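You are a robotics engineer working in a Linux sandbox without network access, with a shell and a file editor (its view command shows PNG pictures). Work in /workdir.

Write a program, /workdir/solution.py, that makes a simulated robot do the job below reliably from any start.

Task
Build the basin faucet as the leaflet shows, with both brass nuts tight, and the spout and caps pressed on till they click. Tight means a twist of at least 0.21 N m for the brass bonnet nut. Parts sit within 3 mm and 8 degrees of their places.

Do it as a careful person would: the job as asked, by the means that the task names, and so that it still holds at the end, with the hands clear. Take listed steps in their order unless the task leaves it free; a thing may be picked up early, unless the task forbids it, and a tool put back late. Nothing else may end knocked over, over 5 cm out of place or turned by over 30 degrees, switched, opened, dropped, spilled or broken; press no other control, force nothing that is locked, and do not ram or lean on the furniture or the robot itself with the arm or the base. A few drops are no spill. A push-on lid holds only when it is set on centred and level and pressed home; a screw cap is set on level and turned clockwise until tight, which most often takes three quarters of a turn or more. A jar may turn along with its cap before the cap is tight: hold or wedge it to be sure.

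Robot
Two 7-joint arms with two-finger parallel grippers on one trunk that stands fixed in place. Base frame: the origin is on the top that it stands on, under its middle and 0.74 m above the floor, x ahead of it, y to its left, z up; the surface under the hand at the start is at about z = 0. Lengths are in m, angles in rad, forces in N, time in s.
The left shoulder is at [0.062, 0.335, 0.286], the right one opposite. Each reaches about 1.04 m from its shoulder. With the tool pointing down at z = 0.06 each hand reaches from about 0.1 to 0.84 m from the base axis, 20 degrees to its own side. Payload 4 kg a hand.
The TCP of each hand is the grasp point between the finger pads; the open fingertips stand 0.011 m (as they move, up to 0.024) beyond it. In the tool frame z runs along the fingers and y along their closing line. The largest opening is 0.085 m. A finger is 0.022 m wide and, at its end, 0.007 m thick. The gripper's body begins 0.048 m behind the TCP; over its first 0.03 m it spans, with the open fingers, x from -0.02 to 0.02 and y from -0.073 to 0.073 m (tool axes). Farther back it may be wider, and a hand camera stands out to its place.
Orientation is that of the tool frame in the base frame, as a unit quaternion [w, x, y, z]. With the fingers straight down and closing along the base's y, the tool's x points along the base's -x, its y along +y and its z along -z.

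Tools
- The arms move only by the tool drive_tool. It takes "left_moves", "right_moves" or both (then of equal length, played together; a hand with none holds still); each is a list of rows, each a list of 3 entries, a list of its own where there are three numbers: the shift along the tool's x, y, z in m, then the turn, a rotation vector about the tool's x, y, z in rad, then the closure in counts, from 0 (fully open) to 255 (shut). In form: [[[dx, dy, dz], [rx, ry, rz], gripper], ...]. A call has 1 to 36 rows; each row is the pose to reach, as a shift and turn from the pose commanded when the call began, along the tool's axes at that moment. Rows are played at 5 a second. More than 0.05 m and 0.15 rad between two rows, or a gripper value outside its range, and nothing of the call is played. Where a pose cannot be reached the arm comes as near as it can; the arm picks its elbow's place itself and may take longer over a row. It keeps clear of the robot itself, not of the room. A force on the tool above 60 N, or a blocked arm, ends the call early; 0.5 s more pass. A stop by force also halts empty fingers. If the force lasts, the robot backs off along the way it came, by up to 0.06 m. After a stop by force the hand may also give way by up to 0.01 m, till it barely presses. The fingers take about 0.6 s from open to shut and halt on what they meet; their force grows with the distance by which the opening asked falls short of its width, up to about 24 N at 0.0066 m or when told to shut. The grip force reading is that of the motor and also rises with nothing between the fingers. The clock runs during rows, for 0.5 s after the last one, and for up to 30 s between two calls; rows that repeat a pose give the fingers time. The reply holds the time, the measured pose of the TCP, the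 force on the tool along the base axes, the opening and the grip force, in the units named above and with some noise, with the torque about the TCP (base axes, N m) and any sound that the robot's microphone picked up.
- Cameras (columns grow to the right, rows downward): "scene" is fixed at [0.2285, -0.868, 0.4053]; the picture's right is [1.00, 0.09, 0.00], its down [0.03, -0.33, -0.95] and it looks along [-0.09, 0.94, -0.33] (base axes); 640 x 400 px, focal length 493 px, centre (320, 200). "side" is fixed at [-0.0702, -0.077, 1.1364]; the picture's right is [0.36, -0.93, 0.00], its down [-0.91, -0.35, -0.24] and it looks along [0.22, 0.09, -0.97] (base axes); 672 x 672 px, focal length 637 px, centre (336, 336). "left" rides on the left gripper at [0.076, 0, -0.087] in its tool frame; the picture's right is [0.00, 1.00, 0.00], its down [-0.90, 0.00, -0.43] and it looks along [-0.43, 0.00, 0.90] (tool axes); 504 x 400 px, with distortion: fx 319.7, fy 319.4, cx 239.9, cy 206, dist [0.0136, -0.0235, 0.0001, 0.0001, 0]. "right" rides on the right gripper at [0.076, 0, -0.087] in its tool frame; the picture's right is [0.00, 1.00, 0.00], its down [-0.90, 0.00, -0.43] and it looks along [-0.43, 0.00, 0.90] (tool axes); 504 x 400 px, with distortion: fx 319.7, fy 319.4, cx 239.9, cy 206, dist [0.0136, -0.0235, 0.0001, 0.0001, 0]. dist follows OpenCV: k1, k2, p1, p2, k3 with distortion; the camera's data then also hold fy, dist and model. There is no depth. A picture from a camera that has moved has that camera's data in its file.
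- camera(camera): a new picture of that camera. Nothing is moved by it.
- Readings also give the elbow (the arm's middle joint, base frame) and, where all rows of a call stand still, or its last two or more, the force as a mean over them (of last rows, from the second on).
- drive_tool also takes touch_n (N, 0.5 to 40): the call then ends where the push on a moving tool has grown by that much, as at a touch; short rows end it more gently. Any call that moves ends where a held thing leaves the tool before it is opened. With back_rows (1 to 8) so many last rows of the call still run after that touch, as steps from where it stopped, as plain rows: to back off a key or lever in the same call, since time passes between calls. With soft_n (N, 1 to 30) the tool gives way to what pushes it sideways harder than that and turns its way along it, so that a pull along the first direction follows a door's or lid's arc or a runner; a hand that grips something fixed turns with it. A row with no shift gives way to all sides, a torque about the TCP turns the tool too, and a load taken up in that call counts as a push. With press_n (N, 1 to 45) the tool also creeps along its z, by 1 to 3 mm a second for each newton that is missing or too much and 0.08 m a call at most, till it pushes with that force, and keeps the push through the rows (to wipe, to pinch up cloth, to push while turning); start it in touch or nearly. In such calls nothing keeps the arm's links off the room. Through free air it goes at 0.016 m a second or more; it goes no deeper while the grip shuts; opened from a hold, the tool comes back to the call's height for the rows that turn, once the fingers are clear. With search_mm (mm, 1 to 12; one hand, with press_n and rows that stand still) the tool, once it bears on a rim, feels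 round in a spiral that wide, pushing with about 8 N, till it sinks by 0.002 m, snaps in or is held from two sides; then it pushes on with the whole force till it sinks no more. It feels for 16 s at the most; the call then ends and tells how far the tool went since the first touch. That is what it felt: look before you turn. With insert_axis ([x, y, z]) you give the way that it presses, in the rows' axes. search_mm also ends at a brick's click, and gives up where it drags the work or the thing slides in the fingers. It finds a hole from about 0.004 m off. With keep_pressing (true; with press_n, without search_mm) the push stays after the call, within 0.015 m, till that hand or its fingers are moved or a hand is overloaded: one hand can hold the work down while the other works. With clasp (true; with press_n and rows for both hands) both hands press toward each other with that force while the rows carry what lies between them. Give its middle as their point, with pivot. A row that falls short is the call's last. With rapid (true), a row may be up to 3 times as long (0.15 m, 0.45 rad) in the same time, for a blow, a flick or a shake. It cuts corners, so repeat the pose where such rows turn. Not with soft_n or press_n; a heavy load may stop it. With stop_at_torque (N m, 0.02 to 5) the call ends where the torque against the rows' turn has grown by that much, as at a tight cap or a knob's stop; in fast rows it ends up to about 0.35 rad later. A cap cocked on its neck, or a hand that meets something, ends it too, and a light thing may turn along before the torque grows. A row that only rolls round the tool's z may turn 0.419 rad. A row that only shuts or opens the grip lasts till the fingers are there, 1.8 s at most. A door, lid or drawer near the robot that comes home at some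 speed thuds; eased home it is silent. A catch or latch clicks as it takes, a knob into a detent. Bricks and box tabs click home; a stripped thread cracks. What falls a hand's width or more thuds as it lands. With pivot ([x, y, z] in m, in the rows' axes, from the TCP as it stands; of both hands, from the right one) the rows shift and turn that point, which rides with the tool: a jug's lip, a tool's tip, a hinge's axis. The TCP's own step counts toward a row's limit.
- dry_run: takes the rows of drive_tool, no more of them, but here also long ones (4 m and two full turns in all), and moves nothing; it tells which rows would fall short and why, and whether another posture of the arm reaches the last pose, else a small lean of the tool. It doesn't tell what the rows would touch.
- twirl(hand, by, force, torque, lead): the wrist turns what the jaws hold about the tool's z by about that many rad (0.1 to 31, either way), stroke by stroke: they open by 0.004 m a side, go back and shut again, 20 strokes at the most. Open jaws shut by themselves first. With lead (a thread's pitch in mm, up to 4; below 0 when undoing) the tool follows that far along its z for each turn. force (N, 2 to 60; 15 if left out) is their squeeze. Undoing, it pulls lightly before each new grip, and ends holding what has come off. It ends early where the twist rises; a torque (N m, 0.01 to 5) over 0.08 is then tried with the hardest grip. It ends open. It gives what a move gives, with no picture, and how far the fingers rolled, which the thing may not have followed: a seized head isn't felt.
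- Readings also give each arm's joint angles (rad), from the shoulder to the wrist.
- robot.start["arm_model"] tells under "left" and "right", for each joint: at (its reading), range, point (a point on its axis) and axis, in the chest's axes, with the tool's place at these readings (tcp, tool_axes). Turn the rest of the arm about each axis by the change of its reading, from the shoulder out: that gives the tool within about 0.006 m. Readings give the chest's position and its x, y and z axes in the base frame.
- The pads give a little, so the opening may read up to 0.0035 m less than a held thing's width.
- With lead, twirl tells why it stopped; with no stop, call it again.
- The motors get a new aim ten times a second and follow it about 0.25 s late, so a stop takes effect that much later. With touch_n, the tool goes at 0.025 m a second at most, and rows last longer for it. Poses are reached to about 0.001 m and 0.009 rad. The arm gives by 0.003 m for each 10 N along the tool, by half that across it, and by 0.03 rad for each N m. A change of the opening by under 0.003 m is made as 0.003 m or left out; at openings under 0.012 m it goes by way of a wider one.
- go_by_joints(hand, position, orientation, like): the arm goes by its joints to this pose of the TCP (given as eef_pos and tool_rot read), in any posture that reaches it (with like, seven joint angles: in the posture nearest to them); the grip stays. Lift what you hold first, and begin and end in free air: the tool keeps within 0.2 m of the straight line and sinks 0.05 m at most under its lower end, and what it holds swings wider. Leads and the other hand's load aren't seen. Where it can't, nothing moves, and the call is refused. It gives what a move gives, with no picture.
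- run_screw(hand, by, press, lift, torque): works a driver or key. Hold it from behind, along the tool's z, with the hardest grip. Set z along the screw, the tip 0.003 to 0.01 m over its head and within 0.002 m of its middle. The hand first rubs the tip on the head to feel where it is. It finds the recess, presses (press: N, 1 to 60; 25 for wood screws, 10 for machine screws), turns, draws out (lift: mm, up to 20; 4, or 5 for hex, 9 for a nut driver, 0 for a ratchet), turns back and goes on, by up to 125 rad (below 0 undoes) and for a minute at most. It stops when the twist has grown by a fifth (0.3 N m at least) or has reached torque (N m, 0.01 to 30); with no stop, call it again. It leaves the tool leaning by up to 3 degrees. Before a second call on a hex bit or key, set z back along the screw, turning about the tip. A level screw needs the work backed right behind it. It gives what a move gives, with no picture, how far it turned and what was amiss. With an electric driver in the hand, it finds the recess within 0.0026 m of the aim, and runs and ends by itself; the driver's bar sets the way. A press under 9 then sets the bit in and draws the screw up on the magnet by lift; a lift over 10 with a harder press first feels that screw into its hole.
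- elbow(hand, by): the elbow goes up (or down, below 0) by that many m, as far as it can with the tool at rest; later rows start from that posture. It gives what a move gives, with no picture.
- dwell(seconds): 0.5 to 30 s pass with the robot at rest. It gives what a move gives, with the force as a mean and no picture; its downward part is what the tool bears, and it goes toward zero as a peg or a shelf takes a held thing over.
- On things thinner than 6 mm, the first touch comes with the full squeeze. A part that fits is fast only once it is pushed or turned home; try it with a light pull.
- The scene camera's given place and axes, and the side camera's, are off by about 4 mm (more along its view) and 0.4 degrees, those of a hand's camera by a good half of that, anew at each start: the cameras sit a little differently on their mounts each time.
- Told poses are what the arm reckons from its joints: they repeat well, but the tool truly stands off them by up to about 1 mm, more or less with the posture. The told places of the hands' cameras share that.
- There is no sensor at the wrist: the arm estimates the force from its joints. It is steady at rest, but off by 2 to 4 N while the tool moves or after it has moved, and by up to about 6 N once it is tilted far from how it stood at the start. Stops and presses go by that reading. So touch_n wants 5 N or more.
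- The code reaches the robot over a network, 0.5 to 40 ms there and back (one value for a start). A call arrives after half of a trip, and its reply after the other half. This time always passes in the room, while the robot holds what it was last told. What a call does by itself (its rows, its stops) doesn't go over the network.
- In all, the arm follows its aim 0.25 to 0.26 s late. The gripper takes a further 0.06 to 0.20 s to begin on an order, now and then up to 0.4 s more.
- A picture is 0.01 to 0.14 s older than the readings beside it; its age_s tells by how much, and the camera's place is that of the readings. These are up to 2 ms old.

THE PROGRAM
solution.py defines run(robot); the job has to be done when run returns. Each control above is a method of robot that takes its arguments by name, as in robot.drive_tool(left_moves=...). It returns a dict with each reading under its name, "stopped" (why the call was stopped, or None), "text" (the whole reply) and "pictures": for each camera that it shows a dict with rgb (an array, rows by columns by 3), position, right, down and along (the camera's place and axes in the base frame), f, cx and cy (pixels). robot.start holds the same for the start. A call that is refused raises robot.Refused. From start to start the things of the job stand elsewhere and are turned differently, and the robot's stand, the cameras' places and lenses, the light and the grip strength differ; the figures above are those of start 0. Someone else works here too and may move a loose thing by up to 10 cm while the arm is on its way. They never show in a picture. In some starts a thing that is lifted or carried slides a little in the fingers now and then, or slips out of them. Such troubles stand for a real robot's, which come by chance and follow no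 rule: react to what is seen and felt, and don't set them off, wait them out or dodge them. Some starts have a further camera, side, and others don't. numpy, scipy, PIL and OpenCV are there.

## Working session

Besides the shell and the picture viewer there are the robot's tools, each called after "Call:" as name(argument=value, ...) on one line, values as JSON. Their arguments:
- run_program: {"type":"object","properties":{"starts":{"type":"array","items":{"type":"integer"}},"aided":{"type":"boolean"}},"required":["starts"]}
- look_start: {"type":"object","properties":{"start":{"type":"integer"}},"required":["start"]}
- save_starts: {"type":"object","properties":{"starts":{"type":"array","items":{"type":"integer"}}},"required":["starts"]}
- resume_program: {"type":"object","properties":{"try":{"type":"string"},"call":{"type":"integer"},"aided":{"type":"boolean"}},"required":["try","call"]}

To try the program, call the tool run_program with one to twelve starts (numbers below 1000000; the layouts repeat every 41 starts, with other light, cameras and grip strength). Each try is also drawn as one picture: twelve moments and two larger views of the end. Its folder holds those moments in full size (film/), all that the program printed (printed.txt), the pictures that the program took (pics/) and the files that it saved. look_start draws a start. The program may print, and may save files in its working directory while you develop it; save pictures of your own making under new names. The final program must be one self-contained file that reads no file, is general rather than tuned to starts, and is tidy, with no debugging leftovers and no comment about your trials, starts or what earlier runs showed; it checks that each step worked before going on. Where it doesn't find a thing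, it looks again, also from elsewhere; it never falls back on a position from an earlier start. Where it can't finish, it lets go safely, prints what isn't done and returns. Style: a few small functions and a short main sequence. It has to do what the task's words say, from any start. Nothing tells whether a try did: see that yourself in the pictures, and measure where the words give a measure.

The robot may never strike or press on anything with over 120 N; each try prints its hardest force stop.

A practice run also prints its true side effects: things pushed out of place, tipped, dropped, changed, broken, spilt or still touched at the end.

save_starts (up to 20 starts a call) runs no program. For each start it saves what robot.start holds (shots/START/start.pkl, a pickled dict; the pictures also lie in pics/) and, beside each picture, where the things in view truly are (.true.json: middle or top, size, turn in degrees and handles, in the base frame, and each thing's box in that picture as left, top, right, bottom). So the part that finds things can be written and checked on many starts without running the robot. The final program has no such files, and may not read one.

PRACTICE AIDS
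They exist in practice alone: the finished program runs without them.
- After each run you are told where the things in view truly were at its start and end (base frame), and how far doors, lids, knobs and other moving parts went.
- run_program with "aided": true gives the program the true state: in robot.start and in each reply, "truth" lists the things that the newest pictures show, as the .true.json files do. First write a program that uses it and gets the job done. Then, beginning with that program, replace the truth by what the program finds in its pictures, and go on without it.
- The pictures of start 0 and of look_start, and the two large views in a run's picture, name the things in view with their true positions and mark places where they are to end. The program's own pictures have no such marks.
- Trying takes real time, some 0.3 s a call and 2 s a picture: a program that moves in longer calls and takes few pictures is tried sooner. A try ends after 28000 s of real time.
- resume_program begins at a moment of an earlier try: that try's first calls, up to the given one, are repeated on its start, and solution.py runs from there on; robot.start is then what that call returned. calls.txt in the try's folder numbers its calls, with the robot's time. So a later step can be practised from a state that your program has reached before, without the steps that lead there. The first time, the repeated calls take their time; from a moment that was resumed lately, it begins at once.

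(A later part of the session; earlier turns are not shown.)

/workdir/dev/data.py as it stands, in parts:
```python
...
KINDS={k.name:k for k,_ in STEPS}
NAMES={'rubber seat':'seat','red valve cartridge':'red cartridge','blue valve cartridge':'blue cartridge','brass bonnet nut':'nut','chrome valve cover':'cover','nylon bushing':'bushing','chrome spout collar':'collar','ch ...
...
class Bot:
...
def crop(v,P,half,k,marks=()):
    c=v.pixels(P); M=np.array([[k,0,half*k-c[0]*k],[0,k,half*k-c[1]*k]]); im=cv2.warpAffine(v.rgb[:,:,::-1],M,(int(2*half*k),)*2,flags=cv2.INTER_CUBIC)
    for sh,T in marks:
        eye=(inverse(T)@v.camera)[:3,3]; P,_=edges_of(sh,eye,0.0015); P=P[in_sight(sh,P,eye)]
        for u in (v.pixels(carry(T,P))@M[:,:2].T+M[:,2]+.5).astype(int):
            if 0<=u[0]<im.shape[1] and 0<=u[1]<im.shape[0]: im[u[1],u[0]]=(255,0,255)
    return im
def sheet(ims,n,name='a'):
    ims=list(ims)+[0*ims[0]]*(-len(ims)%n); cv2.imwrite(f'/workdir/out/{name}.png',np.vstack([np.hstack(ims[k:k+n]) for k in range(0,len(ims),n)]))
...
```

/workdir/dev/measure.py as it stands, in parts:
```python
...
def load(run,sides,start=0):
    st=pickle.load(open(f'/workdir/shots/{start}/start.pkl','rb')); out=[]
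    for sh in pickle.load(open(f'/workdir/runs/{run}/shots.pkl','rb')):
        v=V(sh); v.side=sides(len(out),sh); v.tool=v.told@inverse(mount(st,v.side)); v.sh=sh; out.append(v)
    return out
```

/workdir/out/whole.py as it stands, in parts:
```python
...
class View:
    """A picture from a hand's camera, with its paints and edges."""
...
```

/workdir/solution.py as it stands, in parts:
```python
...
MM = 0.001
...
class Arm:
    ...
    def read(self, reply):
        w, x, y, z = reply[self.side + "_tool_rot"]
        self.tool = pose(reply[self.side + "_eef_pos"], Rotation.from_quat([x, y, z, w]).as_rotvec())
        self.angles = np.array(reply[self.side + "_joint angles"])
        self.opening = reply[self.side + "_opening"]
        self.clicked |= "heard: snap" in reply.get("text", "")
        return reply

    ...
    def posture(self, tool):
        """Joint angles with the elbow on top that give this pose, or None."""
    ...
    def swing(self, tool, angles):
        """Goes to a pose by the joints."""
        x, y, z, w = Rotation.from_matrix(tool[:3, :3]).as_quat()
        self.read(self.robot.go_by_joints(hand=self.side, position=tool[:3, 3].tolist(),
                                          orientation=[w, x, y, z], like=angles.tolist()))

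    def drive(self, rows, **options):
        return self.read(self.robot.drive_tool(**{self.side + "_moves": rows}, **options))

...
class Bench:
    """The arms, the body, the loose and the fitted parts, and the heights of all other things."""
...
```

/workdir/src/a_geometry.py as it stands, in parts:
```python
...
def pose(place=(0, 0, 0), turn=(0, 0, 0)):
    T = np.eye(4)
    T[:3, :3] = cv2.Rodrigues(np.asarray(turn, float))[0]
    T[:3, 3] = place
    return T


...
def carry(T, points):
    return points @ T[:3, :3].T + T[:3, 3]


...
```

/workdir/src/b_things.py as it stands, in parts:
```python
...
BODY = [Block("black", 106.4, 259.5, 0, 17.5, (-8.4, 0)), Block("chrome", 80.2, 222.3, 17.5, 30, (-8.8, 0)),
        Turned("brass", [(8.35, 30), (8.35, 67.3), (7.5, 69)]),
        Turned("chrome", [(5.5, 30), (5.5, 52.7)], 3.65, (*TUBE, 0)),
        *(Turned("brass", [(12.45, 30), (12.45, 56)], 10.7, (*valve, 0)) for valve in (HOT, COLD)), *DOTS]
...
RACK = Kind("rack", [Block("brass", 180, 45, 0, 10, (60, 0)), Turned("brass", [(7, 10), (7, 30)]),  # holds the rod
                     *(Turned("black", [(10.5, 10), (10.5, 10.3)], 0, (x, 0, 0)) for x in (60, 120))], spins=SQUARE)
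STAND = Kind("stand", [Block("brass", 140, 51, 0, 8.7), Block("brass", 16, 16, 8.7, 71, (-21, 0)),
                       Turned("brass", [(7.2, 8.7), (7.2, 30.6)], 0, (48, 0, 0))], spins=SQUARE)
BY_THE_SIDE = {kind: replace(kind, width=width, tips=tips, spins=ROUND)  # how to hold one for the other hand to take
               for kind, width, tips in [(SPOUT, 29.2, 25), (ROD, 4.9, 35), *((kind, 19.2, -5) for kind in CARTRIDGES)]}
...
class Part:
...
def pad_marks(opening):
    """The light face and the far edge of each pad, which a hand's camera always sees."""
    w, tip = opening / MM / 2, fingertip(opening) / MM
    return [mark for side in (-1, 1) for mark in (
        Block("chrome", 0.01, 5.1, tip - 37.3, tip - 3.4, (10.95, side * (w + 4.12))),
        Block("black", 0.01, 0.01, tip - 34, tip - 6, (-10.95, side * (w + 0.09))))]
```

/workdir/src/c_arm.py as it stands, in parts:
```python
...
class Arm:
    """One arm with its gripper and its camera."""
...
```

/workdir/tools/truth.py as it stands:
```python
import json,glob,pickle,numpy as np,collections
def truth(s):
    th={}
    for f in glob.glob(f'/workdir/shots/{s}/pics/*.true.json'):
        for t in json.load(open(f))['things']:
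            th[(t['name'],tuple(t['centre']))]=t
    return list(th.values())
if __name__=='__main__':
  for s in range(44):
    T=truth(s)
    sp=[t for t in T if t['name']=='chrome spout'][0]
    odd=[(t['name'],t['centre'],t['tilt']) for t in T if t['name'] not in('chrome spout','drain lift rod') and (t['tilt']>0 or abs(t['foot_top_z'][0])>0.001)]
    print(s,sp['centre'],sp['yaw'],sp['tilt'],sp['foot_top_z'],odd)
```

Call:
run_program(starts=[0,57,44,72], aided=true)

```text
start 0: the program ran to its end; ended at 493 s after 420 calls; force stops 0; side effects: none; picture: runs/017_start0/film.png
truly, at the start (base frame, m): rubber seat middle [0.425, 0.113, 0.004], turned 84.0 degrees; red valve cartridge middle [0.184, 0.407, 0.031], turned 60.0 degrees; chrome valve cover middle [0.355, 0.449, 0.021], turned -152.0 degrees; cross handle middle [0.095, -0.208, 0.01], turned -167.0 degrees; rubber seat middle [0.151, 0.163, 0.004], turned 133.0 degrees; blue valve cartridge middle [0.224, 0.298, 0.031], turned -27.0 degrees; chrome valve cover middle [0.203, 0.541, 0.021], turned -9.0 degrees; cross handle middle [0.4, -0.007, 0.01], turned -18.0 degrees; nylon bushing middle [0.448, 0.27, 0.005], turned 56.0 degrees; chrome spout collar middle [0.157, 0.091, 0.007], turned -30.0 degrees; drain lift rod middle [0.428, 0.434, 0.062], turned -98.0 degrees; brass bonnet nut middle [0.449, 0.325, 0.009], turned -169.0 degrees; red index cap middle [0.313, -0.198, 0.007], turned 128.0 degrees; brass bonnet nut middle [0.576, 0.501, 0.009], turned -167.0 degrees; blue index cap middle [0.292, -0.328, 0.007], turned 85.0 degrees; chrome spout middle [0.24, -0.067, 0.013], turned -179.0 degrees
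truly, at the end (base frame, m): rubber seat middle [0.305, 0.24, 0.036], turned 57.0 degrees; red valve cartridge middle [0.441, 0.08, 0.031], turned 0.0 degrees; chrome valve cover middle [0.355, 0.449, 0.021], turned -152.0 degrees; cross handle middle [0.095, -0.208, 0.01], turned -167.0 degrees; rubber seat middle [0.306, 0.081, 0.04], turned 131.0 degrees; blue valve cartridge middle [0.224, 0.298, 0.031], turned -27.0 degrees; chrome valve cover middle [0.203, 0.541, 0.021], turned -9.0 degrees; cross handle middle [0.4, -0.007, 0.01], turned -18.0 degrees; nylon bushing middle [0.448, 0.27, 0.005], turned 56.0 degrees; chrome spout collar middle [0.157, 0.091, 0.007], turned -30.0 degrees; drain lift rod middle [0.428, 0.434, 0.062], turned -98.0 degrees; brass bonnet nut middle [0.449, 0.325, 0.009], turned -169.0 degrees; red index cap middle [0.313, -0.198, 0.007], turned 128.0 degrees; brass bonnet nut middle [0.576, 0.501, 0.009], turned -167.0 degrees; blue index cap middle [0.292, -0.328, 0.007], turned 85.0 degrees; chrome spout middle [0.24, -0.067, 0.013], turned -179.0 degrees
trouble: the red cartridge doesn't go on
trouble: the red cartridge doesn't go on
trouble: the red cartridge doesn't go on
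not done: red cartridge, blue cartridge, nut, nut, cover, cover, bushing, collar, spout, handle, handle, red cap, blue cap, rod

start 57: the program ran to its end; ended at 523 s after 400 calls; force stops 0; side effects: none; picture: runs/017_start57/film.png
truly, at the start (base frame, m): rubber seat middle [0.403, -0.129, 0.004], turned 13.0 degrees; red valve cartridge middle [0.364, 0.24, 0.031], turned 103.0 degrees; chrome valve cover middle [0.311, 0.097, 0.021], turned 95.0 degrees; cross handle middle [0.53, -0.449, 0.01], turned -35.0 degrees; rubber seat middle [0.215, -0.152, 0.004], turned -150.0 degrees; blue valve cartridge middle [0.385, 0.062, 0.031], turned 39.0 degrees; chrome valve cover middle [0.099, 0.158, 0.021], turned -121.0 degrees; cross handle middle [0.224, -0.64, 0.01], turned 163.0 degrees; nylon bushing middle [0.422, -0.054, 0.005], turned -1.0 degrees; chrome spout collar middle [0.306, -0.335, 0.007], turned -67.0 degrees; drain lift rod middle [0.493, 0.123, 0.062], turned -90.0 degrees; brass bonnet nut middle [0.226, 0.308, 0.009], turned -86.0 degrees; red index cap middle [0.154, -0.555, 0.007], turned 123.0 degrees; brass bonnet nut middle [0.213, -0.058, 0.009], turned -1.0 degrees; blue index cap middle [0.47, -0.3, 0.007], turned 96.0 degrees; chrome spout middle [0.381, -0.29, 0.016], turned 13.0 degrees
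truly, at the end (base frame, m): rubber seat middle [0.305, -0.06, 0.039], turned 97.0 degrees; red valve cartridge middle [0.46, 0.021, 0.031], turned 91.0 degrees; chrome valve cover middle [0.311, 0.097, 0.021], turned 95.0 degrees; cross handle middle [0.53, -0.449, 0.01], turned -35.0 degrees; rubber seat middle [0.305, -0.22, 0.034], turned -114.0 degrees; blue valve cartridge middle [0.385, 0.062, 0.031], turned 39.0 degrees; chrome valve cover middle [0.099, 0.158, 0.021], turned -121.0 degrees; cross handle middle [0.224, -0.64, 0.01], turned 163.0 degrees; nylon bushing middle [0.422, -0.054, 0.005], turned -1.0 degrees; chrome spout collar middle [0.306, -0.335, 0.007], turned -67.0 degrees; drain lift rod middle [0.493, 0.123, 0.062], turned -90.0 degrees; brass bonnet nut middle [0.226, 0.308, 0.009], turned -86.0 degrees; red index cap middle [0.154, -0.555, 0.007], turned 123.0 degrees; brass bonnet nut middle [0.213, -0.058, 0.009], turned -1.0 degrees; blue index cap middle [0.47, -0.3, 0.007], turned 96.0 degrees; chrome spout middle [0.381, -0.29, 0.016], turned 13.0 degrees
trouble: the red cartridge doesn't go on
trouble: the red cartridge doesn't go on
trouble: the red cartridge doesn't go on
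not done: red cartridge, blue cartridge, nut, nut, cover, cover, bushing, collar, spout, handle, handle, red cap, blue cap, rod

start 44: the program ran to its end; ended at 1278 s after 830 calls; force stops 0; side effects: none; picture: runs/017_start44/film.png
truly, at the start (base frame, m): rubber seat middle [0.503, -0.145, 0.004], turned -173.0 degrees; red valve cartridge middle [0.896, 0.148, 0.031], turned -169.0 degrees; chrome valve cover middle [0.874, 0.069, 0.021], turned 127.0 degrees; cross handle middle [0.418, 0.211, 0.01], turned -112.0 degrees; rubber seat middle [0.807, -0.116, 0.004], turned -10.0 degrees; blue valve cartridge middle [0.747, 0.05, 0.031], turned 44.0 degrees; chrome valve cover middle [0.775, -0.242, 0.021], turned 150.0 degrees; cross handle middle [0.145, -0.16, 0.01], turned -123.0 degrees; nylon bushing middle [0.41, 0.125, 0.005], turned 160.0 degrees; chrome spout collar middle [0.613, -0.102, 0.007], turned -157.0 degrees; drain lift rod middle [0.799, -0.046, 0.062], turned 174.0 degrees; brass bonnet nut middle [0.538, 0.139, 0.009], turned 74.0 degrees; red index cap middle [0.329, -0.141, 0.007], turned -110.0 degrees; brass bonnet nut middle [0.762, 0.251, 0.009], turned 47.0 degrees; blue index cap middle [0.354, -0.056, 0.007], turned 43.0 degrees; chrome spout middle [0.275, 0.032, 0.013], turned -123.0 degrees
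truly, at the end (base frame, m): rubber seat middle [0.59, 0.045, 0.034], turned -164.0 degrees; red valve cartridge middle [0.59, 0.045, 0.069], turned -179.0 degrees; chrome valve cover middle [0.872, -0.113, 0.021], turned -113.0 degrees; cross handle middle [0.418, 0.211, 0.01], turned -112.0 degrees; rubber seat middle [0.43, 0.045, 0.034], turned 142.0 degrees; blue valve cartridge middle [0.43, 0.045, 0.069], turned -3.0 degrees; chrome valve cover middle [0.59, 0.045, 0.051], turned -120.0 degrees; cross handle middle [0.145, -0.16, 0.01], turned -123.0 degrees; nylon bushing middle [0.41, 0.125, 0.005], turned 160.0 degrees; chrome spout collar middle [0.613, -0.102, 0.007], turned -157.0 degrees; drain lift rod middle [0.799, -0.046, 0.062], turned 174.0 degrees; brass bonnet nut middle [0.43, 0.045, 0.055], turned -8.0 degrees; red index cap middle [0.329, -0.141, 0.007], turned -110.0 degrees; brass bonnet nut middle [0.59, 0.045, 0.055], turned -34.0 degrees; blue index cap middle [0.354, -0.056, 0.007], turned 43.0 degrees; chrome spout middle [0.275, 0.032, 0.013], turned -123.0 degrees
trouble: the blue cartridge doesn't go on
trouble: the fingers don't hold the cover
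trouble: the fingers don't hold the cover
trouble: the fingers don't hold the cover
trouble: the fingers don't hold the cover
not done: cover, bushing, collar, spout, handle, handle, red cap, blue cap, rod

start 72: the program ran to its end; ended at 1235 s after 839 calls; force stops 0; side effects: none; picture: runs/017_start72/film.png
truly, at the start (base frame, m): rubber seat middle [0.174, 0.343, 0.004], turned -95.0 degrees; red valve cartridge middle [0.515, 0.387, 0.031], turned 52.0 degrees; chrome valve cover middle [0.172, 0.034, 0.021], turned 20.0 degrees; cross handle middle [0.291, -0.247, 0.01], turned 129.0 degrees; rubber seat middle [0.404, 0.18, 0.004], turned 1.0 degrees; blue valve cartridge middle [0.322, 0.37, 0.031], turned 28.0 degrees; chrome valve cover middle [0.294, 0.279, 0.021], turned 71.0 degrees; cross handle middle [0.196, -0.125, 0.01], turned -8.0 degrees; nylon bushing middle [0.368, -0.424, 0.005], turned -121.0 degrees; chrome spout collar middle [0.434, 0.053, 0.007], turned -151.0 degrees; drain lift rod middle [0.414, 0.284, 0.062], turned -91.0 degrees; brass bonnet nut middle [0.222, 0.156, 0.009], turned -179.0 degrees; red index cap middle [0.342, -0.122, 0.007], turned 44.0 degrees; brass bonnet nut middle [0.069, 0.203, 0.009], turned 133.0 degrees; blue index cap middle [0.409, -0.033, 0.007], turned -129.0 degrees; chrome spout middle [0.466, -0.261, 0.022], turned -1.0 degrees
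truly, at the end (base frame, m): rubber seat middle [0.233, 0.312, 0.004], turned -96.0 degrees; red valve cartridge middle [0.305, 0.14, 0.069], turned 88.0 degrees; chrome valve cover middle [0.305, 0.14, 0.051], turned 6.0 degrees; cross handle middle [0.305, 0.14, 0.082], turned 180.0 degrees; rubber seat middle [0.306, 0.14, 0.034], turned -16.0 degrees; blue valve cartridge middle [0.305, -0.02, 0.069], turned -91.0 degrees; chrome valve cover middle [0.306, -0.02, 0.051], turned 56.0 degrees; cross handle middle [0.305, -0.02, 0.082], turned 0.0 degrees; nylon bushing middle [0.304, 0.061, 0.035], turned 0.0 degrees; chrome spout collar middle [0.305, 0.06, 0.037], turned -135.0 degrees; drain lift rod middle [0.414, 0.284, 0.062], turned -91.0 degrees; brass bonnet nut middle [0.305, -0.02, 0.055], turned 44.0 degrees; red index cap middle [0.305, 0.14, 0.099], turned 30.0 degrees; brass bonnet nut middle [0.305, 0.14, 0.055], turned 175.0 degrees; blue index cap middle [0.305, -0.02, 0.099], turned -145.0 degrees; chrome spout middle [0.254, 0.061, 0.089], turned -91.0 degrees
trouble: the blue cartridge doesn't go on
trouble: the fingers don't hold the rod
trouble: the fingers don't hold the rod
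trouble: the fingers don't hold the rod
not done: rod
```

```bash
cd /workdir/runs/017_start0 && cut -c1-190 log.txt | sed -n '1,4p;60,190p'
```

```text
   0    0.0 survey 
   1    0.8  . drive l 1 [0. 0. 0.]  -> [508.4 392.2 319.6] F [0. 0. 0.] o 85.2 
   2    1.7  . drive l 2 [0. 0. 0.]  -> [508.4 392.2 319.7] F [0. 0. 0.] o 85.2 
   3    9.7  . go_by r    -> [ 496.5 -262.3  923.9] F [ 1.5 -0.7  6. ] o 85.2 miss 0.7 dq 0.02
      cover [203.7 544.    0. ] 0.64 true-est [-0.7 -3.   0. ] yaw -9.0/0 tilt 0/0
      bushing [450.  272.8   0. ] 0.97 true-est [-2.  -2.8  0. ] yaw 56.0/0 tilt 0/0
      collar [159.   94.3   0. ] 0.77 true-est [-2.  -3.3  0. ] yaw -30.0/0 tilt 0/0
      spout [ 293.7 -107.9   12.4] 0.44 true-est [-4.6 -1.   0.7] yaw -179.0/-180 tilt 90/87
      handle [400.8  -4.4   0. ] 0.49 true-est [-0.8 -2.6  0. ] yaw -18.0/72 tilt 0/0
      handle [  96.  -205.3    0. ] 0.37 true-est [-1.  -2.7  0. ] yaw -167.0/13 tilt 0/0
      red cap [ 314.7 -195.6    0. ] 0.73 true-est [-1.7 -2.4  0.5] yaw 128.0/0 tilt 0/0
      blue cap [ 294.7 -324.1    0. ] 0.67 true-est [-2.7 -3.9  0.5] yaw 85.0/0 tilt 0/0
      rod [432.3 440.1   5. ] 0.00 true-est [-4.3 -6.1  0.5] yaw -98.0/82 tilt 2/0 cpu 32.0
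  76   90.1 fit =========== 0 seat (0, -80)
  76   90.1  take 
  76   90.1   choose_way= right slant 0 goal [307.  242.7  52.7] cpu 0.2
  77  123.2   . go_by r    -> [426.  115.7 117.8] F [1.1 1.5 0.8] o 19.6 miss 1.1 dq 0.01
  78  124.0   . drive r 1 [ 0.5  0.2 -0.9]  -> [427.1 115.7 119.5] F [0.3 1.5 0.5] o 19.6 
  79  124.9   . drive r 1 [0. 0. 0.]  -> [427.1 115.7 119.5] F [0.4 1.5 0.6] o 32.8 
  80  125.8   . drive r 2 [0. 0. 0.]  -> [427.1 115.7 119.5] F [0.4 1.5 0.7] o 32.8 
  82  126.8    sighted seat [425.  114.2   0. ] 0.93
  82  126.8   review= v14 [425.  114.2   0. ] true-est [-0.  -1.2  0. ] yaw 84.0/0 tilt 0/0 cpu 0.0
  82  126.8   grasp 
  83  128.0    . drive r 2 [-2.6  0.6 55.8]  -> [424.6 113.8  64. ] F [1.2 0.2 1. ] o 32.8 
  84  130.1    . drive r 8 [ 0.4 -0.3 35.3] {'touch_n': 8} -> [425.2 114.6  28.4] F [1.  0.7 1.1] o 32.8 
  85  131.0    . drive r 1 [0. 0. 0.]  -> [425.2 114.7  28.4] F [0.9 0.6 1.2] o 18.4 
  86  131.9    . drive r 2 [0. 0. 0.]  -> [425.2 114.7  28.4] F [0.9 0.6 1.1] o 18.4 
  88  132.9    feel_load= v15 [-1.3 -0.  28.4] [ 0.1 -0. ] true-est [ 0.8 -1.5  1.4] yaw 89.0/-0 tilt 7/0 cpu 0.0
  89  134.6   . drive r 5 [  0.1   0.  -40. ]  -> [425.6 114.3  69. ] F [-0.2  1.5  0.6] o 18.4 
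  89  134.6  set_on 
  90  136.2   . go_by r    -> [308.  243.7 119.8] F [0.5 0.3 0.9] o 18.4 miss 0.5 dq 0.01
  91  137.7   . drive r 1 [-0.1  0.2 29.7]  -> [308.1 242.7  89.4] F [-0.3  0.1  1.4] o 18.4 
  91  137.7   line_up 
  93  138.7    feel_load= v16 [-1.3 -0.1 28.2] [ 0.2 -0. ] true-est [ 1.5 -0.7  1.8] yaw 104.0/15 tilt 6/0 cpu 0.0
  93  138.7    body_in= v16 [-1.  -1.1 -1. ] -0.07 cpu 0.1
  94  140.4    . drive r 1 [-1.1 -0.   0.7]  -> [307.  243.   89.8] F [-0.8  0.3  0.9] o 18.4 
  96  141.4    feel_load= v17 [-1.4 -0.1 28.2] [ 0.2 -0.1] true-est [ 1.6 -0.3  1.6] yaw 103.0/15 tilt 7/0 cpu 0.0
  96  141.4    body_in= v17 [-0.8 -0.5 -0.4] -0.11 cpu 0.1
  97  142.3    . drive r 1 [0.4 0.4 0.2]  -> [307.9 242.7  89.7] F [0.1 0.2 0.9] o 18.4 
  99  143.4    feel_load= v18 [-1.4 -0.1 28.2] [ 0.3 -0.2] true-est [ 1.9 -0.6  1.8] yaw 104.0/15 tilt 6/0 cpu 0.0
  99  143.4    body_in= v18 [-0.8 -1.  -0.8] 0.02 cpu 0.0
 100  144.3    . drive r 1 [-0.9  0.1  0.7]  -> [307.1 241.9  88.7] F [0.4 0.7 1. ] o 18.4 
 102  145.3    feel_load= v19 [-1.5 -0.  28.3] [ 0.3 -0.3] true-est [ 1.3 -1.2  2.1] yaw 104.0/15 tilt 7/0 cpu 0.0
 102  145.3    body_in= v19 [-1.  -1.  -0.9] 0.01 cpu 0.1
 103  146.2    . drive r 1 [ 0.4 -0.4 -0.4]  -> [306.8 242.4  89.8] F [0.7 0.2 1.5] o 18.4 
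 104  147.5   . drive r 4 [-0.1  0.   9.7] {'touch_n': 6} -> [307.3 242.9  80.7] F [ 0.1 -0.3  4.9] o 18.0 
 104  147.5  let_go 
 105  148.4   . drive r 1 [0. 0. 0.]  -> [307.1 242.5  79.4] F [0.5 0.7 1.6] o 30.8 
 106  149.4   . drive r 2 [0. 0. 0.]  -> [307.1 242.6  79.7] F [0.6 0.7 1.6] o 30.8 
 107  150.7   . drive r 4 [ -0.   0. -30.]  -> [306.9 242.2 109.6] F [-0.8  0.5  1.2] o 30.8 
 108  151.8   . drive r 3 [ -0.   0. -60.]  -> [306.8 241.7 169.5] F [-0.9  1.3  0.9] o 30.8 
 110  152.8  check= v20 true-est [-1.  -1.7  6.3] yaw 73.0/15 tilt 68/0 cpu 0.1
 110  152.8 fit =========== 1 seat (0, 80)
 110  152.8  take 
 110  152.8   choose_way= right slant 0 goal [306.9  82.7  52.7] cpu 0.2
 111  155.3   . go_by r    -> [152.7 166.3 119.3] F [-0.2  0.9  1.6] o 30.8 miss 0.7 dq 0.02
 112  156.1   . drive r 1 [0.2 0.4 0.6]  -> [153.7 166.2 117.6] F [0.  0.5 1.4] o 30.8 
 113  156.8   . drive r 1 [0. 0. 0.]  -> [153.8 166.5 118. ] F [0.1 0.4 1.5] o 30.8 
 114  157.7   . drive r 2 [0. 0. 0.]  -> [153.8 166.5 118. ] F [0.  0.4 1.4] o 30.8 
 116  158.7    sighted seat [150.9 164.4   0. ] 0.82
 116  158.7   review= v21 [150.9 164.4   0. ] true-est [ 0.1 -1.4  0. ] yaw 133.0/0 tilt 0/0 cpu 0.0
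 116  158.7   grasp 
 117  159.8    . drive r 2 [-3.3 -0.9 54.3]  -> [150.8 164.1  64.3] F [0.1 0.7 2.3] o 30.8 
 118  161.9    . drive r 8 [ 0.3 -0.1 35.6] {'touch_n': 8} -> [150.9 164.2  27.8] F [0.  1.  1.3] o 30.8 
 119  163.0    . drive r 1 [0. 0. 0.]  -> [150.9 164.2  28.8] F [-0.4  0.8  1.2] o 18.8 
 120  163.9    . drive r 2 [0. 0. 0.]  -> [150.8 164.1  28.8] F [-0.3  0.8  1.2] o 18.8 
 122  165.0    feel_load= v22 [-0.3 -0.  28.8] [0. 0.] true-est [-0.2 -1.3  2.1] yaw 131.0/-0 tilt 2/0 cpu 0.0
 123  166.6   . drive r 5 [ -0.  -0. -40.]  -> [150.6 164.3  68.6] F [ 0.1  1.2 -0.4] o 18.8 
 123  166.6  set_on 
 124  168.2   . go_by r    -> [307.2  82.9 120.9] F [-0.6  0.3  2. ] o 18.8 miss 0.4 dq 0.01
 125  169.2   . drive r 2 [-0.   0.3 30.4]  -> [306.9  82.4  90.5] F [-0.3  0.2  2.2] o 18.8 
 125  169.2   line_up 
 127  170.2    feel_load= v23 [-0.4 -0.1 27.4] [-0.  0.] true-est [-0.2 -1.5  0.6] yaw 102.0/-30 tilt 2/0 cpu 0.0
 127  170.2    body_in= v23 [ 0.  -0.2  0.4] -0.20 cpu 0.1
 128  171.1    . drive r 1 [ 0.1 -0.1  1.5]  -> [306.8  82.4  88.2] F [-0.8  0.   1.8] o 18.8 
 130  172.1    feel_load= v24 [-0.4 -0.1 27. ] [0. 0.] true-est [ 0.6 -1.8 -0.4] yaw 101.0/-30 tilt 2/0 cpu 0.0
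 130  172.1    body_in= v24 [-0.2 -0.2  0.2] -0.15 cpu 0.1
 131  173.1    . drive r 1 [ 0.1 -0.  -0.3]  -> [307.5  82.4  89.4] F [-1.   0.3  1.8] o 18.8 
 133  174.1    feel_load= v25 [-0.4 -0.1 26.9] [0.1 0.1] true-est [ 0.1 -0.8 -0.4] yaw 101.0/-30 tilt 2/0 cpu 0.0
 133  174.1    body_in= v25 [ 0.1 -0.1  0.4] -0.12 cpu 0.1
 134  175.0    . drive r 1 [-0.3 -0.3  0.3]  -> [307.6  82.4  89.4] F [-0.9  0.2  1.6] o 18.8 
 136  176.0    feel_load= v26 [-0.5 -0.1 26.9] [0.1 0.1] true-est [ 0.1 -0.8 -0.4] yaw 101.0/-30 tilt 2/0 cpu 0.0
 136  176.0    body_in= v26 [-0.1 -0.2  0.3] -0.16 cpu 0.0
 137  176.9    . drive r 1 [-0.5 -0.3  0.4]  -> [306.8  83.1  88.4] F [-0.7 -0.2  1.9] o 18.8 
 138  178.0   . drive r 3 [-0.1 -0.   8.4] {'touch_n': 6} -> [306.8  83.1  81.8] F [-1.8 -0.1  6.1] o 18.8 
 138  178.0  let_go 
 139  179.1   . drive r 1 [0. 0. 0.]  -> [306.6  83.2  79.8] F [-0.4 -0.3  2.5] o 30.4 
 140  180.1   . drive r 2 [0. 0. 0.]  -> [306.7  83.2  79.9] F [-0.4 -0.3  2.4] o 30.4 
 141  181.4   . drive r 4 [ -0.   0. -30.]  -> [306.5  82.7 110.5] F [-0.3  0.4  0.9] o 30.4 
 142  182.5   . drive r 3 [ -0.  -0. -60.]  -> [305.9  83.  170.5] F [0.6 0.9 0.1] o 30.4 
 144  183.5  check= v27 true-est [-0.9 -1.7  6.3] yaw 131.0/-30 tilt 71/0 cpu 0.1
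 144  183.5 fit =========== 2 red cartridge (0, -80)
 144  183.5  take 
 144  183.5   choose_way= right slant 8 goal [307.  242.7  37.7] cpu 0.1
 145  187.3   . go_by r    -> [181.5 394.6 150.7] F [-0.1  1.2  3.3] o 30.4 miss 0.8 dq 0.03
 146  188.1   . drive r 1 [ 0.5  0.6 -0.1]  -> [182.9 395.1 150.3] F [-0.4  0.9  2.3] o 30.4 
 147  189.0   . drive r 1 [0. 0. 0.]  -> [182.7 395.  151.4] F [-0.6  0.8  2.6] o 21.6 
 148  190.0   . drive r 2 [0. 0. 0.]  -> [182.7 395.  151.3] F [-0.6  0.8  2.6] o 21.6 
 150  191.0    sighted red cartridge [182.7 407.2   0. ] 0.66
 150  191.0   review= v28 [182.7 407.2   0. ] true-est [ 1.3 -0.2  0. ] yaw 60.0/-19 tilt 0/0 cpu 0.2
 150  191.0   grasp 
 151  192.2    . drive r 2 [-3.4 -3.3 55. ]  -> [180.7 401.   96.6] F [-0.1 -0.9  2.8] o 21.6 
 152  194.3    . drive r 8 [-1.2 -0.2 35. ] {'touch_n': 8} -> [180.9 403.9  60.7] F [1.7 0.6 1.6] o 21.6 
 153  195.6    . drive r 1 [0. 0. 0.]  -> [181.2 404.1  61. ] F [1.4 0.5 1.1] o 8.0 
 154  196.6    . drive r 2 [0. 0. 0.]  -> [181.3 404.1  61. ] F [1.4 0.5 1.1] o 8.0 
 156  197.6    feel_load= v29 [-5.1 -0.2 60.9] [8.1 0.1] true-est [ 0.5 -1.1  0.1] yaw 72.0/-20 tilt 1/0 cpu 0.1
 157  199.3   . drive r 5 [  5.4  -0.1 -39.6]  -> [181.6 403.4 102.3] F [1.1 0.2 1.9] o 8.0 
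 157  199.3  set_on 
 158  203.2   . go_by r    -> [303.9 242.  153.3] F [-0.3  2.3  1.4] o 8.0 miss 0.9 dq 0.01
 159  204.1   . drive r 2 [-4.7 -0.5 30.2]  -> [303.1 242.9 122.5] F [-0.4  1.1  1.4] o 8.0 
 159  204.1   line_up 
 161  205.1    feel_load= v30 [-5.6 -0.2 61.3] [ 8.7 -0. ] true-est [-0.4 -1.3  0.4] yaw 2.0/-90 tilt 0/1 cpu 0.1
 161  205.1    body_in= v30 [-1.  -1.  -1.3] -0.07 cpu 0.1
 162  206.1    . drive r 1 [-0.8  1.2  0.4]  -> [302.6 241.8 122. ] F [-0.3  0.8  0.7] o 8.0 
 164  207.1    feel_load= v31 [-5.8 -0.1 61.4] [ 8.9 -0.1] true-est [-0.5 -1.2  0.7] yaw 2.0/-90 tilt 1/0 cpu 0.1
 164  207.1    body_in= v31 [-1.1 -1.  -1.2] -0.06 cpu 0.1
 165  208.1    . drive r 1 [-0.2  0.2 -0.4]  -> [302.3 241.5 122.2] F [-0.3  0.5  0.8] o 8.0 
 167  209.1    feel_load= v32 [-5.9 -0.1 61.4] [ 9.  -0.2] true-est [-0.2 -1.4  0.5] yaw 2.0/-90 tilt 1/0 cpu 0.1
 167  209.1    body_in= v32 [-1.1 -1.  -1.4] -0.06 cpu 0.1
 168  210.1    . drive r 1 [-0.1  0.1  0.3]  -> [302.2 241.7 121.9] F [-0.8  0.2  0.4] o 8.0 
 170  211.1    feel_load= v33 [-5.9 -0.1 61.4] [ 9.  -0.2] true-est [-0.4 -1.1  0.6] yaw 2.0/-90 tilt 1/1 cpu 0.1
 170  211.1    body_in= v33 [-1.  -1.  -1.3] -0.09 cpu 0.1
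 171  212.1    . drive r 1 [0.1 0.1 0.1]  -> [302.  241.3 121.3] F [-0.7  0.4  0.5] o 8.0 
 172  213.6   . drive r 8 [-3.8  0.  23.1] {'touch_n': 6} -> [302.1 241.3 116.8] F [-0.6 -0.2  1.6] o 8.0  STOP: stopped in row 5 (right hand): the force on the tool changed by as much as wa
 173  217.0   . drive r 1 [0. 0. 0.] {'search_mm': 3, 'press_n': 9} -> [300.4 239.5 110. ] F [ 0.  -0.4  2.9] o 8.0  STOP: stopped in row 1 (right hand): it sank and bears again, or is held 
 174  218.2   . drive r 5 [-2.   0.1 11.9] {'touch_n': 6} -> [300.4 239.8 110. ] F [-0.5 -0.4  2.5] o 8.0  STOP: stopped in row 4 (right hand): the force on the tool changed by as much as wa
 175  219.3   . drive r 3 [  1.9  -0.1 -11.8]  -> [300.  239.8 121.8] F [-0.6 -0.3  1.8] o 8.0 
 175  219.3   line_up 
 177  220.4    feel_load= v34 [-6.   0.1 61.5] [ 9.1 -0.4] true-est [-0.2 -1.3  1.2] yaw 2.0/-90 tilt 1/0 cpu 0.1
 177  220.4    body_in= v34 [-1.  -1.1 -1.2] 0.00 cpu 0.1
 178  221.3    . drive r 1 [ 2.3 -1.6 -0.1]  -> [302.5 241.  121.4] F [-0.8 -0.2  1.6] o 8.0 
 180  222.3    feel_load= v35 [-6.1  0.1 61.5] [ 9.1 -0.4] true-est [ 0.5 -1.1  1.3] yaw 2.0/-90 tilt 1/0 cpu 0.0
 180  222.3    body_in= v35 [-1.1 -0.9 -1.4] -0.03 cpu 0.0
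 181  223.2    . drive r 1 [-0.5 -0.4  0.2]  -> [302.1 241.6 121. ] F [-1.   0.2  1.4] o 8.0 
 183  224.3    feel_load= v36 [-6.   0.1 61.5] [ 9.1 -0.4] true-est [ 0.2 -1.2  1.5] yaw 1.0/-90 tilt 1/0 cpu 0.1
```

```bash
cd /workdir/runs && for s in 0 57 44 72; do echo == $s; grep "survey=" 017_start$s/log.txt | cut -c1-80; awk '/=== 2 /{exit} {print}' 017_start$s/log.txt | grep -A400 "=== 0" | grep -B7 -A0 "let_go\|check=" | grep "feel_load\|body_in\|touch_n\|check=" | cut -c1-150; done
```

```text
== 0
  76   90.1 survey= body [306.9 162.7  -0.3] yaw 180.0 
  99  143.4    feel_load= v18 [-1.4 -0.1 28.2] [ 0.3 -0.2] true-est [ 1.9 -0.6  1.8] yaw 104.0/15 tilt 6/0 cpu 0.0
  99  143.4    body_in= v18 [-0.8 -1.  -0.8] 0.02 cpu 0.0
 102  145.3    feel_load= v19 [-1.5 -0.  28.3] [ 0.3 -0.3] true-est [ 1.3 -1.2  2.1] yaw 104.0/15 tilt 7/0 cpu 0.0
 102  145.3    body_in= v19 [-1.  -1.  -0.9] 0.01 cpu 0.1
 104  147.5   . drive r 4 [-0.1  0.   9.7] {'touch_n': 6} -> [307.3 242.9  80.7] F [ 0.1 -0.3  4.9] o 18.0 
 110  152.8  check= v20 true-est [-1.  -1.7  6.3] yaw 73.0/15 tilt 68/0 cpu 0.1
 133  174.1    feel_load= v25 [-0.4 -0.1 26.9] [0.1 0.1] true-est [ 0.1 -0.8 -0.4] yaw 101.0/-30 tilt 2/0 cpu 0.0
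 133  174.1    body_in= v25 [ 0.1 -0.1  0.4] -0.12 cpu 0.1
 136  176.0    feel_load= v26 [-0.5 -0.1 26.9] [0.1 0.1] true-est [ 0.1 -0.8 -0.4] yaw 101.0/-30 tilt 2/0 cpu 0.0
 136  176.0    body_in= v26 [-0.1 -0.2  0.3] -0.16 cpu 0.0
 138  178.0   . drive r 3 [-0.1 -0.   8.4] {'touch_n': 6} -> [306.8  83.1  81.8] F [-1.8 -0.1  6.1] o 18.8 
 144  183.5  check= v27 true-est [-0.9 -1.7  6.3] yaw 131.0/-30 tilt 71/0 cpu 0.1
== 57
  76   91.6 survey= body [ 307.  -140.9   -0.4] yaw 179.9 
  99  144.0    feel_load= v18 [-0.4  0.1 27.6] [ 0.  -0.3] true-est [-0.5  0.8 -0.4] yaw 32.0/15 tilt 1/0 cpu 0.0
  99  144.0    body_in= v18 [-0.3  0.1 -0. ] 0.03 cpu 0.1
 102  145.9    feel_load= v19 [-0.4  0.1 27.6] [ 0.  -0.3] true-est [-1.   1.  -0.4] yaw 32.0/15 tilt 1/0 cpu 0.0
 102  145.9    body_in= v19 [-0.2  0.2  0.2] -0.04 cpu 0.1
 104  148.4   . drive r 4 [-0.   0.   9.1] {'touch_n': 6} -> [307.7 -59.9  81.6] F [0.8 1.9 1.8] o 18.0  STOP: stopped in row 4 (right hand): the forc
 110  153.9  check= v20 true-est [-1.1  0.9  6.4] yaw 70.0/15 tilt 70/0 cpu 0.1
 135  181.8    feel_load= v25 [-0.7 -0.1 29.4] [0.3 0.2] true-est [ 1.2 -0.   1. ] yaw -135.0/15 tilt 0/0 cpu 0.0
 135  181.8    body_in= v25 [-0.2 -0.1  0.2] 0.10 cpu 0.1
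 138  183.7    feel_load= v26 [-0.9 -0.1 29.6] [0.3 0.1] true-est [ 1.3 -0.1  1.1] yaw -135.0/15 tilt 0/0 cpu 0.0
 138  183.7    body_in= v26 [-0.2 -0.   0.1] 0.10 cpu 0.0
 140  186.2   . drive l 3 [-0.  -0.1  8.7] {'touch_n': 6} -> [ 307.  -221.9   83. ] F [-1.3  0.1  2.6] o 18.0 
 146  191.1  check= v27 true-est [-1.9  0.9  0.4] yaw -114.0/15 tilt 0/0 cpu 0.1
== 44
  76   90.3 survey= body [510.2  46.1  -0. ] yaw 89.9 
 611  970.0  survey= body [510.2  46.1  -0. ] yaw 89.9 
 709 1102.1  survey= body [510.2  46.1  -0. ] yaw 89.9 
 807 1232.8  survey= body [510.2  46.1  -0. ] yaw 89.9 
 101  146.1    feel_load= v18 [ 1.2 -0.3 29.4] [0.2 0.1] true-est [ 0.8 -2.7  1.7] yaw -156.0/15 tilt 5/1 cpu 0.0
 101  146.1    body_in= v18 [0.  0.3 0.1] 0.14 cpu 0.0
 104  147.9    feel_load= v19 [ 1.2 -0.3 29.3] [0.1 0. ] true-est [ 0.6 -3.5  1.7] yaw -156.0/15 tilt 4/0 cpu 0.0
 104  147.9    body_in= v19 [-0.   0.2 -0.1] 0.19 cpu 0.0
 106  150.1   . drive l 4 [0.  0.  9.1] {'touch_n': 6} -> [589.6  46.6  82.5] F [0.2 1.1 1.7] o 18.5 
 112  155.4  check= v20 true-est [-0.2 -1.   0. ] yaw -165.0/15 tilt 0/0 cpu 0.1
 132  185.8   feel_load= v23 [-2.2 -0.2 31.5] [16.1  0.1] true-est [0.2 0.1 0.6] yaw 125.0/135 tilt 0/0 cpu 0.0
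 134  188.9   . drive r 6 [-3.2  1.  10.4] {'touch_n': 5} -> [427.1 -80.5  30.8] F [-0.5 -2.6  3.2] o 17.7 
 161  213.7    feel_load= v28 [-0.9 -0.2 27.6] [ 0.1 -0.3] true-est [-0.5 -0.1  1. ] yaw 143.0/149 tilt 7/0 cpu 0.0
 161  213.7    body_in= v28 [ 0.1 -1.2 -0.5] -0.23 cpu 0.1
 164  215.6    feel_load= v29 [-1.1 -0.2 27.7] [ 0.1 -0.2] true-est [-0.7 -0.   1.1] yaw 144.0/150 tilt 7/0 cpu 0.0
 164  215.6    body_in= v29 [ 0.  -1.3 -0.5] -0.22 cpu 0.0
 166  217.8   . drive r 4 [-0.   0.   9.6] {'touch_n': 6} -> [429.1  45.1  80.4] F [0.8 0.1 1. ] o 18.5 
 172  223.1  check= v30 true-est [-0.2 -1.2  0. ] yaw 142.0/150 tilt 0/0 cpu 0.1
== 72
  76   91.0 survey= body [307.4  59.    0.1] yaw -180.0 
  99  143.3    feel_load= v18 [-1.5 -0.  28.2] [0.7 0. ] true-est [-0.7 -0.  -0.2] yaw 16.0/15 tilt 0/0 cpu 0.0
  99  143.3    body_in= v18 [-0.3 -0.1 -0.6] 0.02 cpu 0.0
 102  145.2    feel_load= v19 [-1.5 -0.  28.3] [0.8 0. ] true-est [-0.8 -0.1 -0. ] yaw 16.0/15 tilt 0/0 cpu 0.0
 102  145.2    body_in= v19 [-0.2 -0.2 -0.8] 0.04 cpu 0.1
 104  147.3   . drive r 3 [-0.1  0.   8.8] {'touch_n': 6} -> [308.3 139.8  82.6] F [-1.9  0.2  2.6] o 18.0 
 110  152.4  check= v20 true-est [-2.4  1.   1.9] yaw -15.0/15 tilt 19/0 cpu 0.1
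 133  176.4    feel_load= v25 [ 0.9 -0.1 28.6] [-0.1 -0.1] true-est [ -3.1 160.  -29.4] yaw -15.0/-45 tilt 19/0 cpu 0.0
 133  176.4    body_in= v25 [-0.3  0.3 -0.3] -0.17 cpu 0.1
 136  178.3    feel_load= v26 [ 0.9 -0.1 29. ] [-0.2 -0.1] true-est [ -2.9 160.1 -29. ] yaw -15.0/-45 tilt 19/0 cpu 0.0
 136  178.3    body_in= v26 [-0.3  0.3 -0.4] -0.08 cpu 0.1
 138  180.6   . drive r 4 [0.1 0.  9.2] {'touch_n': 6} -> [306.7 -21.7  81.4] F [-0.7  0.5  0.4] o 16.8 
 144  186.1  check= v27 true-est [ -2.5 161.    1.9] yaw -15.0/-45 tilt 19/0 cpu 0.1
```

```bash
cd /workdir/dev && cat >> data.py <<'E'
from PIL import Image
ALLK={(k.name,k.width):k for k in [*KINDS.values(),*BY_THE_SIDE.values(),RACK,STAND]}
def unp(p): return None if p is None else Part(ALLK.get((p[0],p[1])) or {**KINDS,'rack':RACK,'stand':STAND}[p[0]],p[2],p[3])
class Run:
    def __init__(s,name):
        s.dir=glob.glob(f'/workdir/runs/{name}')[0]; s.D=pickle.load(open(s.dir+'/views.pkl','rb')); s.V=s.D['views']; st=dict(s.D['start']); st['pictures']={}
        for side,m in s.D['told'].items():
            T=pose(st[side+'_eef_pos'],Rotation.from_quat(np.roll(st[side+'_tool_rot'],-1)).as_rotvec())@m
            st['pictures'][side]=dict(position=T[:3,3],right=T[:3,0],down=T[:3,1],along=T[:3,2])
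        s.arms={k:Arm(Bot(st),k) for k in('left','right')}; s.sv=s.D['surveys']
        if s.sv:
            s.body=s.sv[0]['body']
            for k,a in s.arms.items(): a.mount=s.sv[0]['mounts'][k]
        s.fitted=[unp(p) for p in s.D['fitted']]
        s.files=sorted(glob.glob(s.dir+'/pics/*.png'),key=lambda f:int(os.path.basename(f).split('_')[0])); s.files=[f for f in s.files if not os.path.basename(f).startswith('000_')]
    def view(s,i):
        x=s.V[i]; a=s.arms[x['side']]; a.opening=x['opening']; a.table_tint=x['tint']
        v=View(dict(x['pic'],rgb=np.array(Image.open(s.files[i]).convert('RGB'))),x['tool'],a); v.x=x; return v
    def truth(s,i,name): return [t for t in s.V[i]['truth'] or [] if NAMES.get(t['name'])==name]
E
cat > q1.py <<'E'
from data import *
R=Run(sys.argv[1]); print(len(R.V),len(R.files),R.files[:2]); ims=[]
for i in map(int,sys.argv[2:]):
    v=R.view(i); x=v.x; marks=[(BODY,x.get('body',R.body))]
    if x.get('felt'): p=unp(x['felt']); marks.append((p.kind.shape,v.tool@p.pose))
    marks.append((pad_marks(v.opening),v.tool))
    ims.append(crop(v,carry(v.tool,np.array([0,0,.035])),110,3,marks)); ims.append(crop(v,carry(v.tool,np.array([0,0,.035])),110,3))
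sheet(ims,2)
E
python q1.py 017_start0 19 26
```

```text
83 83 ['/workdir/runs/017_start0/pics/010_left.png', '/workdir/runs/017_start0/pics/015_left.png']
```

View /workdir/out/a.png

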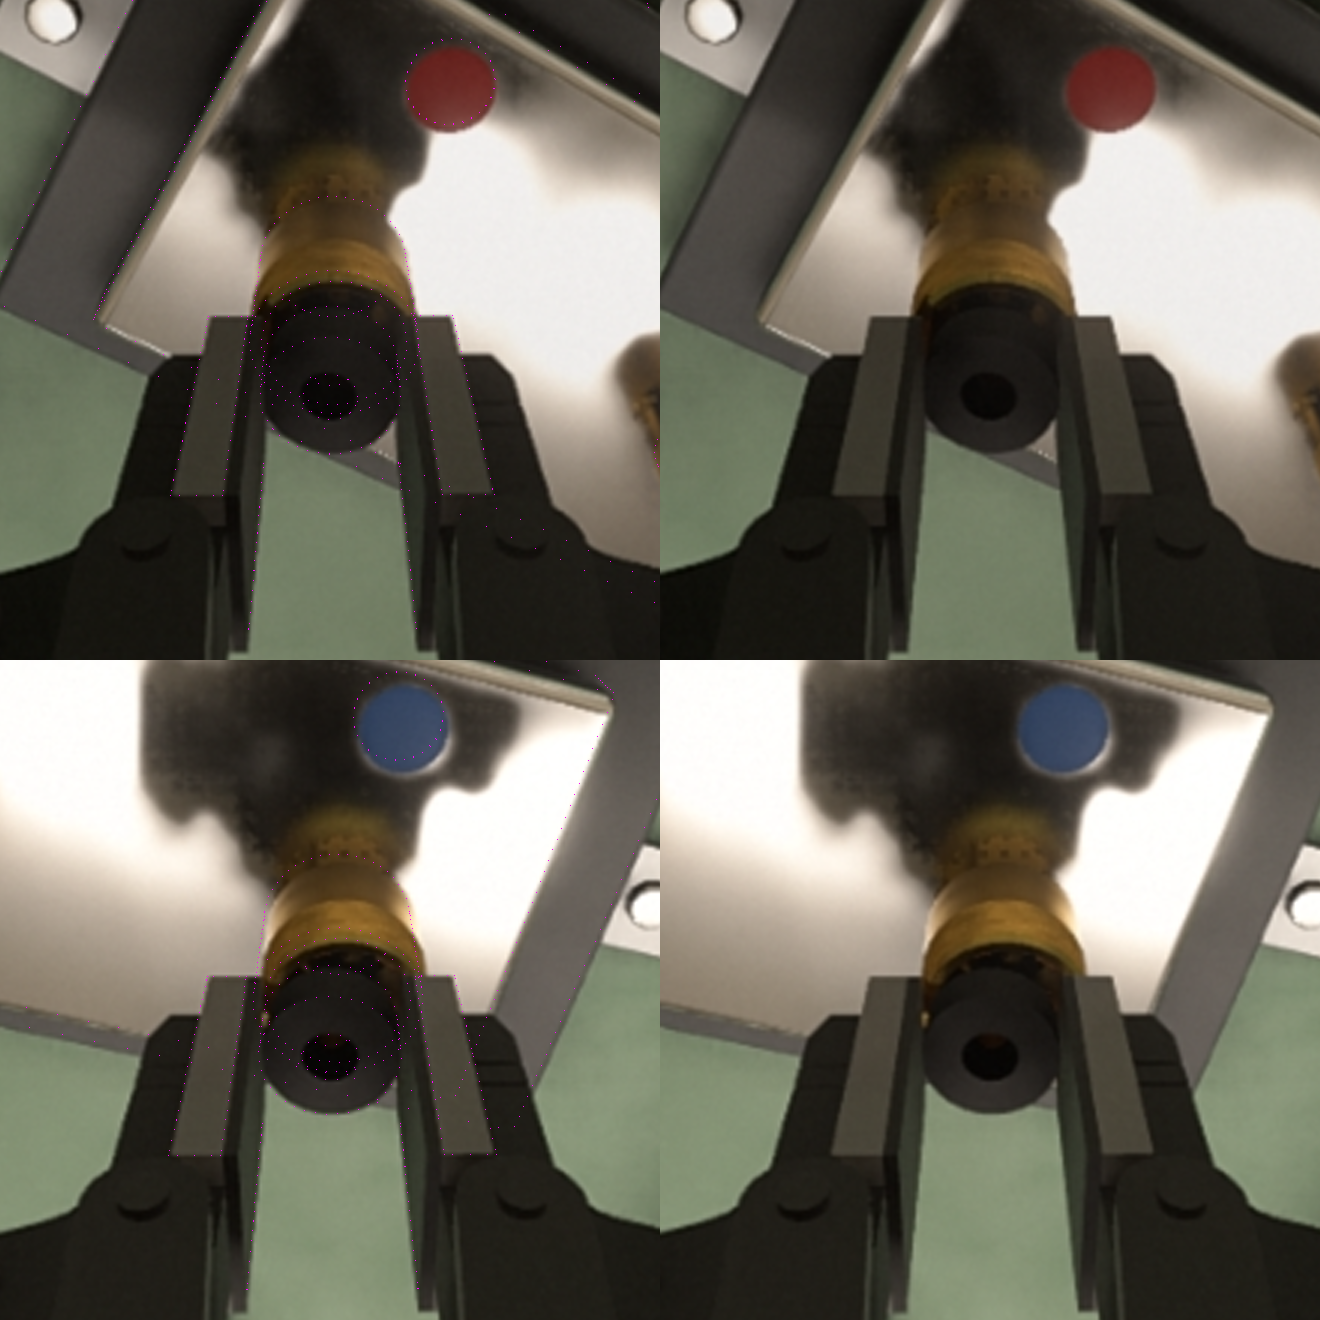

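```bash
cd /workdir && cat > dev/x1.py <<'E'

def run(robot):
    import pickle
    b=Bench(robot); a=b.arms[1]; L=[]
    T=pose((.33,-.05,.16),(0,np.pi,0))@pose(turn=np.pi*Z); a.swing(T,a.posture(T)); L.append(('go',T,a.tool))
    rng=np.random.default_rng(0)
    for size,reps,opt in ((.3,1,{}),(1,1,{}),(.3,4,{}),(5,1,{}),(.05,1,{}),(1,1,dict(touch_n=8))):
        for k in range(16):
            d=rng.normal(size=3)*size*MM; a.drive([[d.tolist(),[0,0,0],0]]*reps,**opt); t1=a.tool
            a.read(robot.dwell(seconds=.5)); L.append(((size,reps,len(opt)),d,t1,a.tool,a.angles))
    pickle.dump(L,open('x.pkl','wb'))
E
cat src/*.py dev/x1.py > solution.py
```

```text
(no output)
```

Call:
run_program(starts=[0], aided=true)

```text
start 0: the program ran to its end; ended at 187 s after 193 calls; force stops 0; side effects: none; picture: runs/018_start0/film.png
truly, at the start (base frame, m): rubber seat middle [0.425, 0.113, 0.004], turned 84.0 degrees; red valve cartridge middle [0.184, 0.407, 0.031], turned 60.0 degrees; chrome valve cover middle [0.355, 0.449, 0.021], turned -152.0 degrees; cross handle middle [0.095, -0.208, 0.01], turned -167.0 degrees; rubber seat middle [0.151, 0.163, 0.004], turned 133.0 degrees; blue valve cartridge middle [0.224, 0.298, 0.031], turned -27.0 degrees; chrome valve cover middle [0.203, 0.541, 0.021], turned -9.0 degrees; cross handle middle [0.4, -0.007, 0.01], turned -18.0 degrees; nylon bushing middle [0.448, 0.27, 0.005], turned 56.0 degrees; chrome spout collar middle [0.157, 0.091, 0.007], turned -30.0 degrees; drain lift rod middle [0.428, 0.434, 0.062], turned -98.0 degrees; brass bonnet nut middle [0.449, 0.325, 0.009], turned -169.0 degrees; red index cap middle [0.313, -0.198, 0.007], turned 128.0 degrees; brass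 bonnet nut middle [0.576, 0.501, 0.009], turned -167.0 degrees; blue index cap middle [0.292, -0.328, 0.007], turned 85.0 degrees; chrome spout middle [0.24, -0.067, 0.013], turned -179.0 degrees
truly, at the end (base frame, m): rubber seat middle [0.425, 0.113, 0.004], turned 84.0 degrees; red valve cartridge middle [0.184, 0.407, 0.031], turned 60.0 degrees; chrome valve cover middle [0.355, 0.449, 0.021], turned -152.0 degrees; cross handle middle [0.095, -0.208, 0.01], turned -167.0 degrees; rubber seat middle [0.151, 0.163, 0.004], turned 133.0 degrees; blue valve cartridge middle [0.224, 0.298, 0.031], turned -27.0 degrees; chrome valve cover middle [0.203, 0.541, 0.021], turned -9.0 degrees; cross handle middle [0.4, -0.007, 0.01], turned -18.0 degrees; nylon bushing middle [0.448, 0.27, 0.005], turned 56.0 degrees; chrome spout collar middle [0.157, 0.091, 0.007], turned -30.0 degrees; drain lift rod middle [0.428, 0.434, 0.062], turned -98.0 degrees; brass bonnet nut middle [0.449, 0.325, 0.009], turned -169.0 degrees; red index cap middle [0.313, -0.198, 0.007], turned 128.0 degrees; brass bonnet nut middle [0.576, 0.501, 0.009], turned -167.0 degrees; blue index cap middle [0.292, -0.328, 0.007], turned 85.0 degrees; chrome spout middle [0.24, -0.067, 0.013], turned -179.0 degrees
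```

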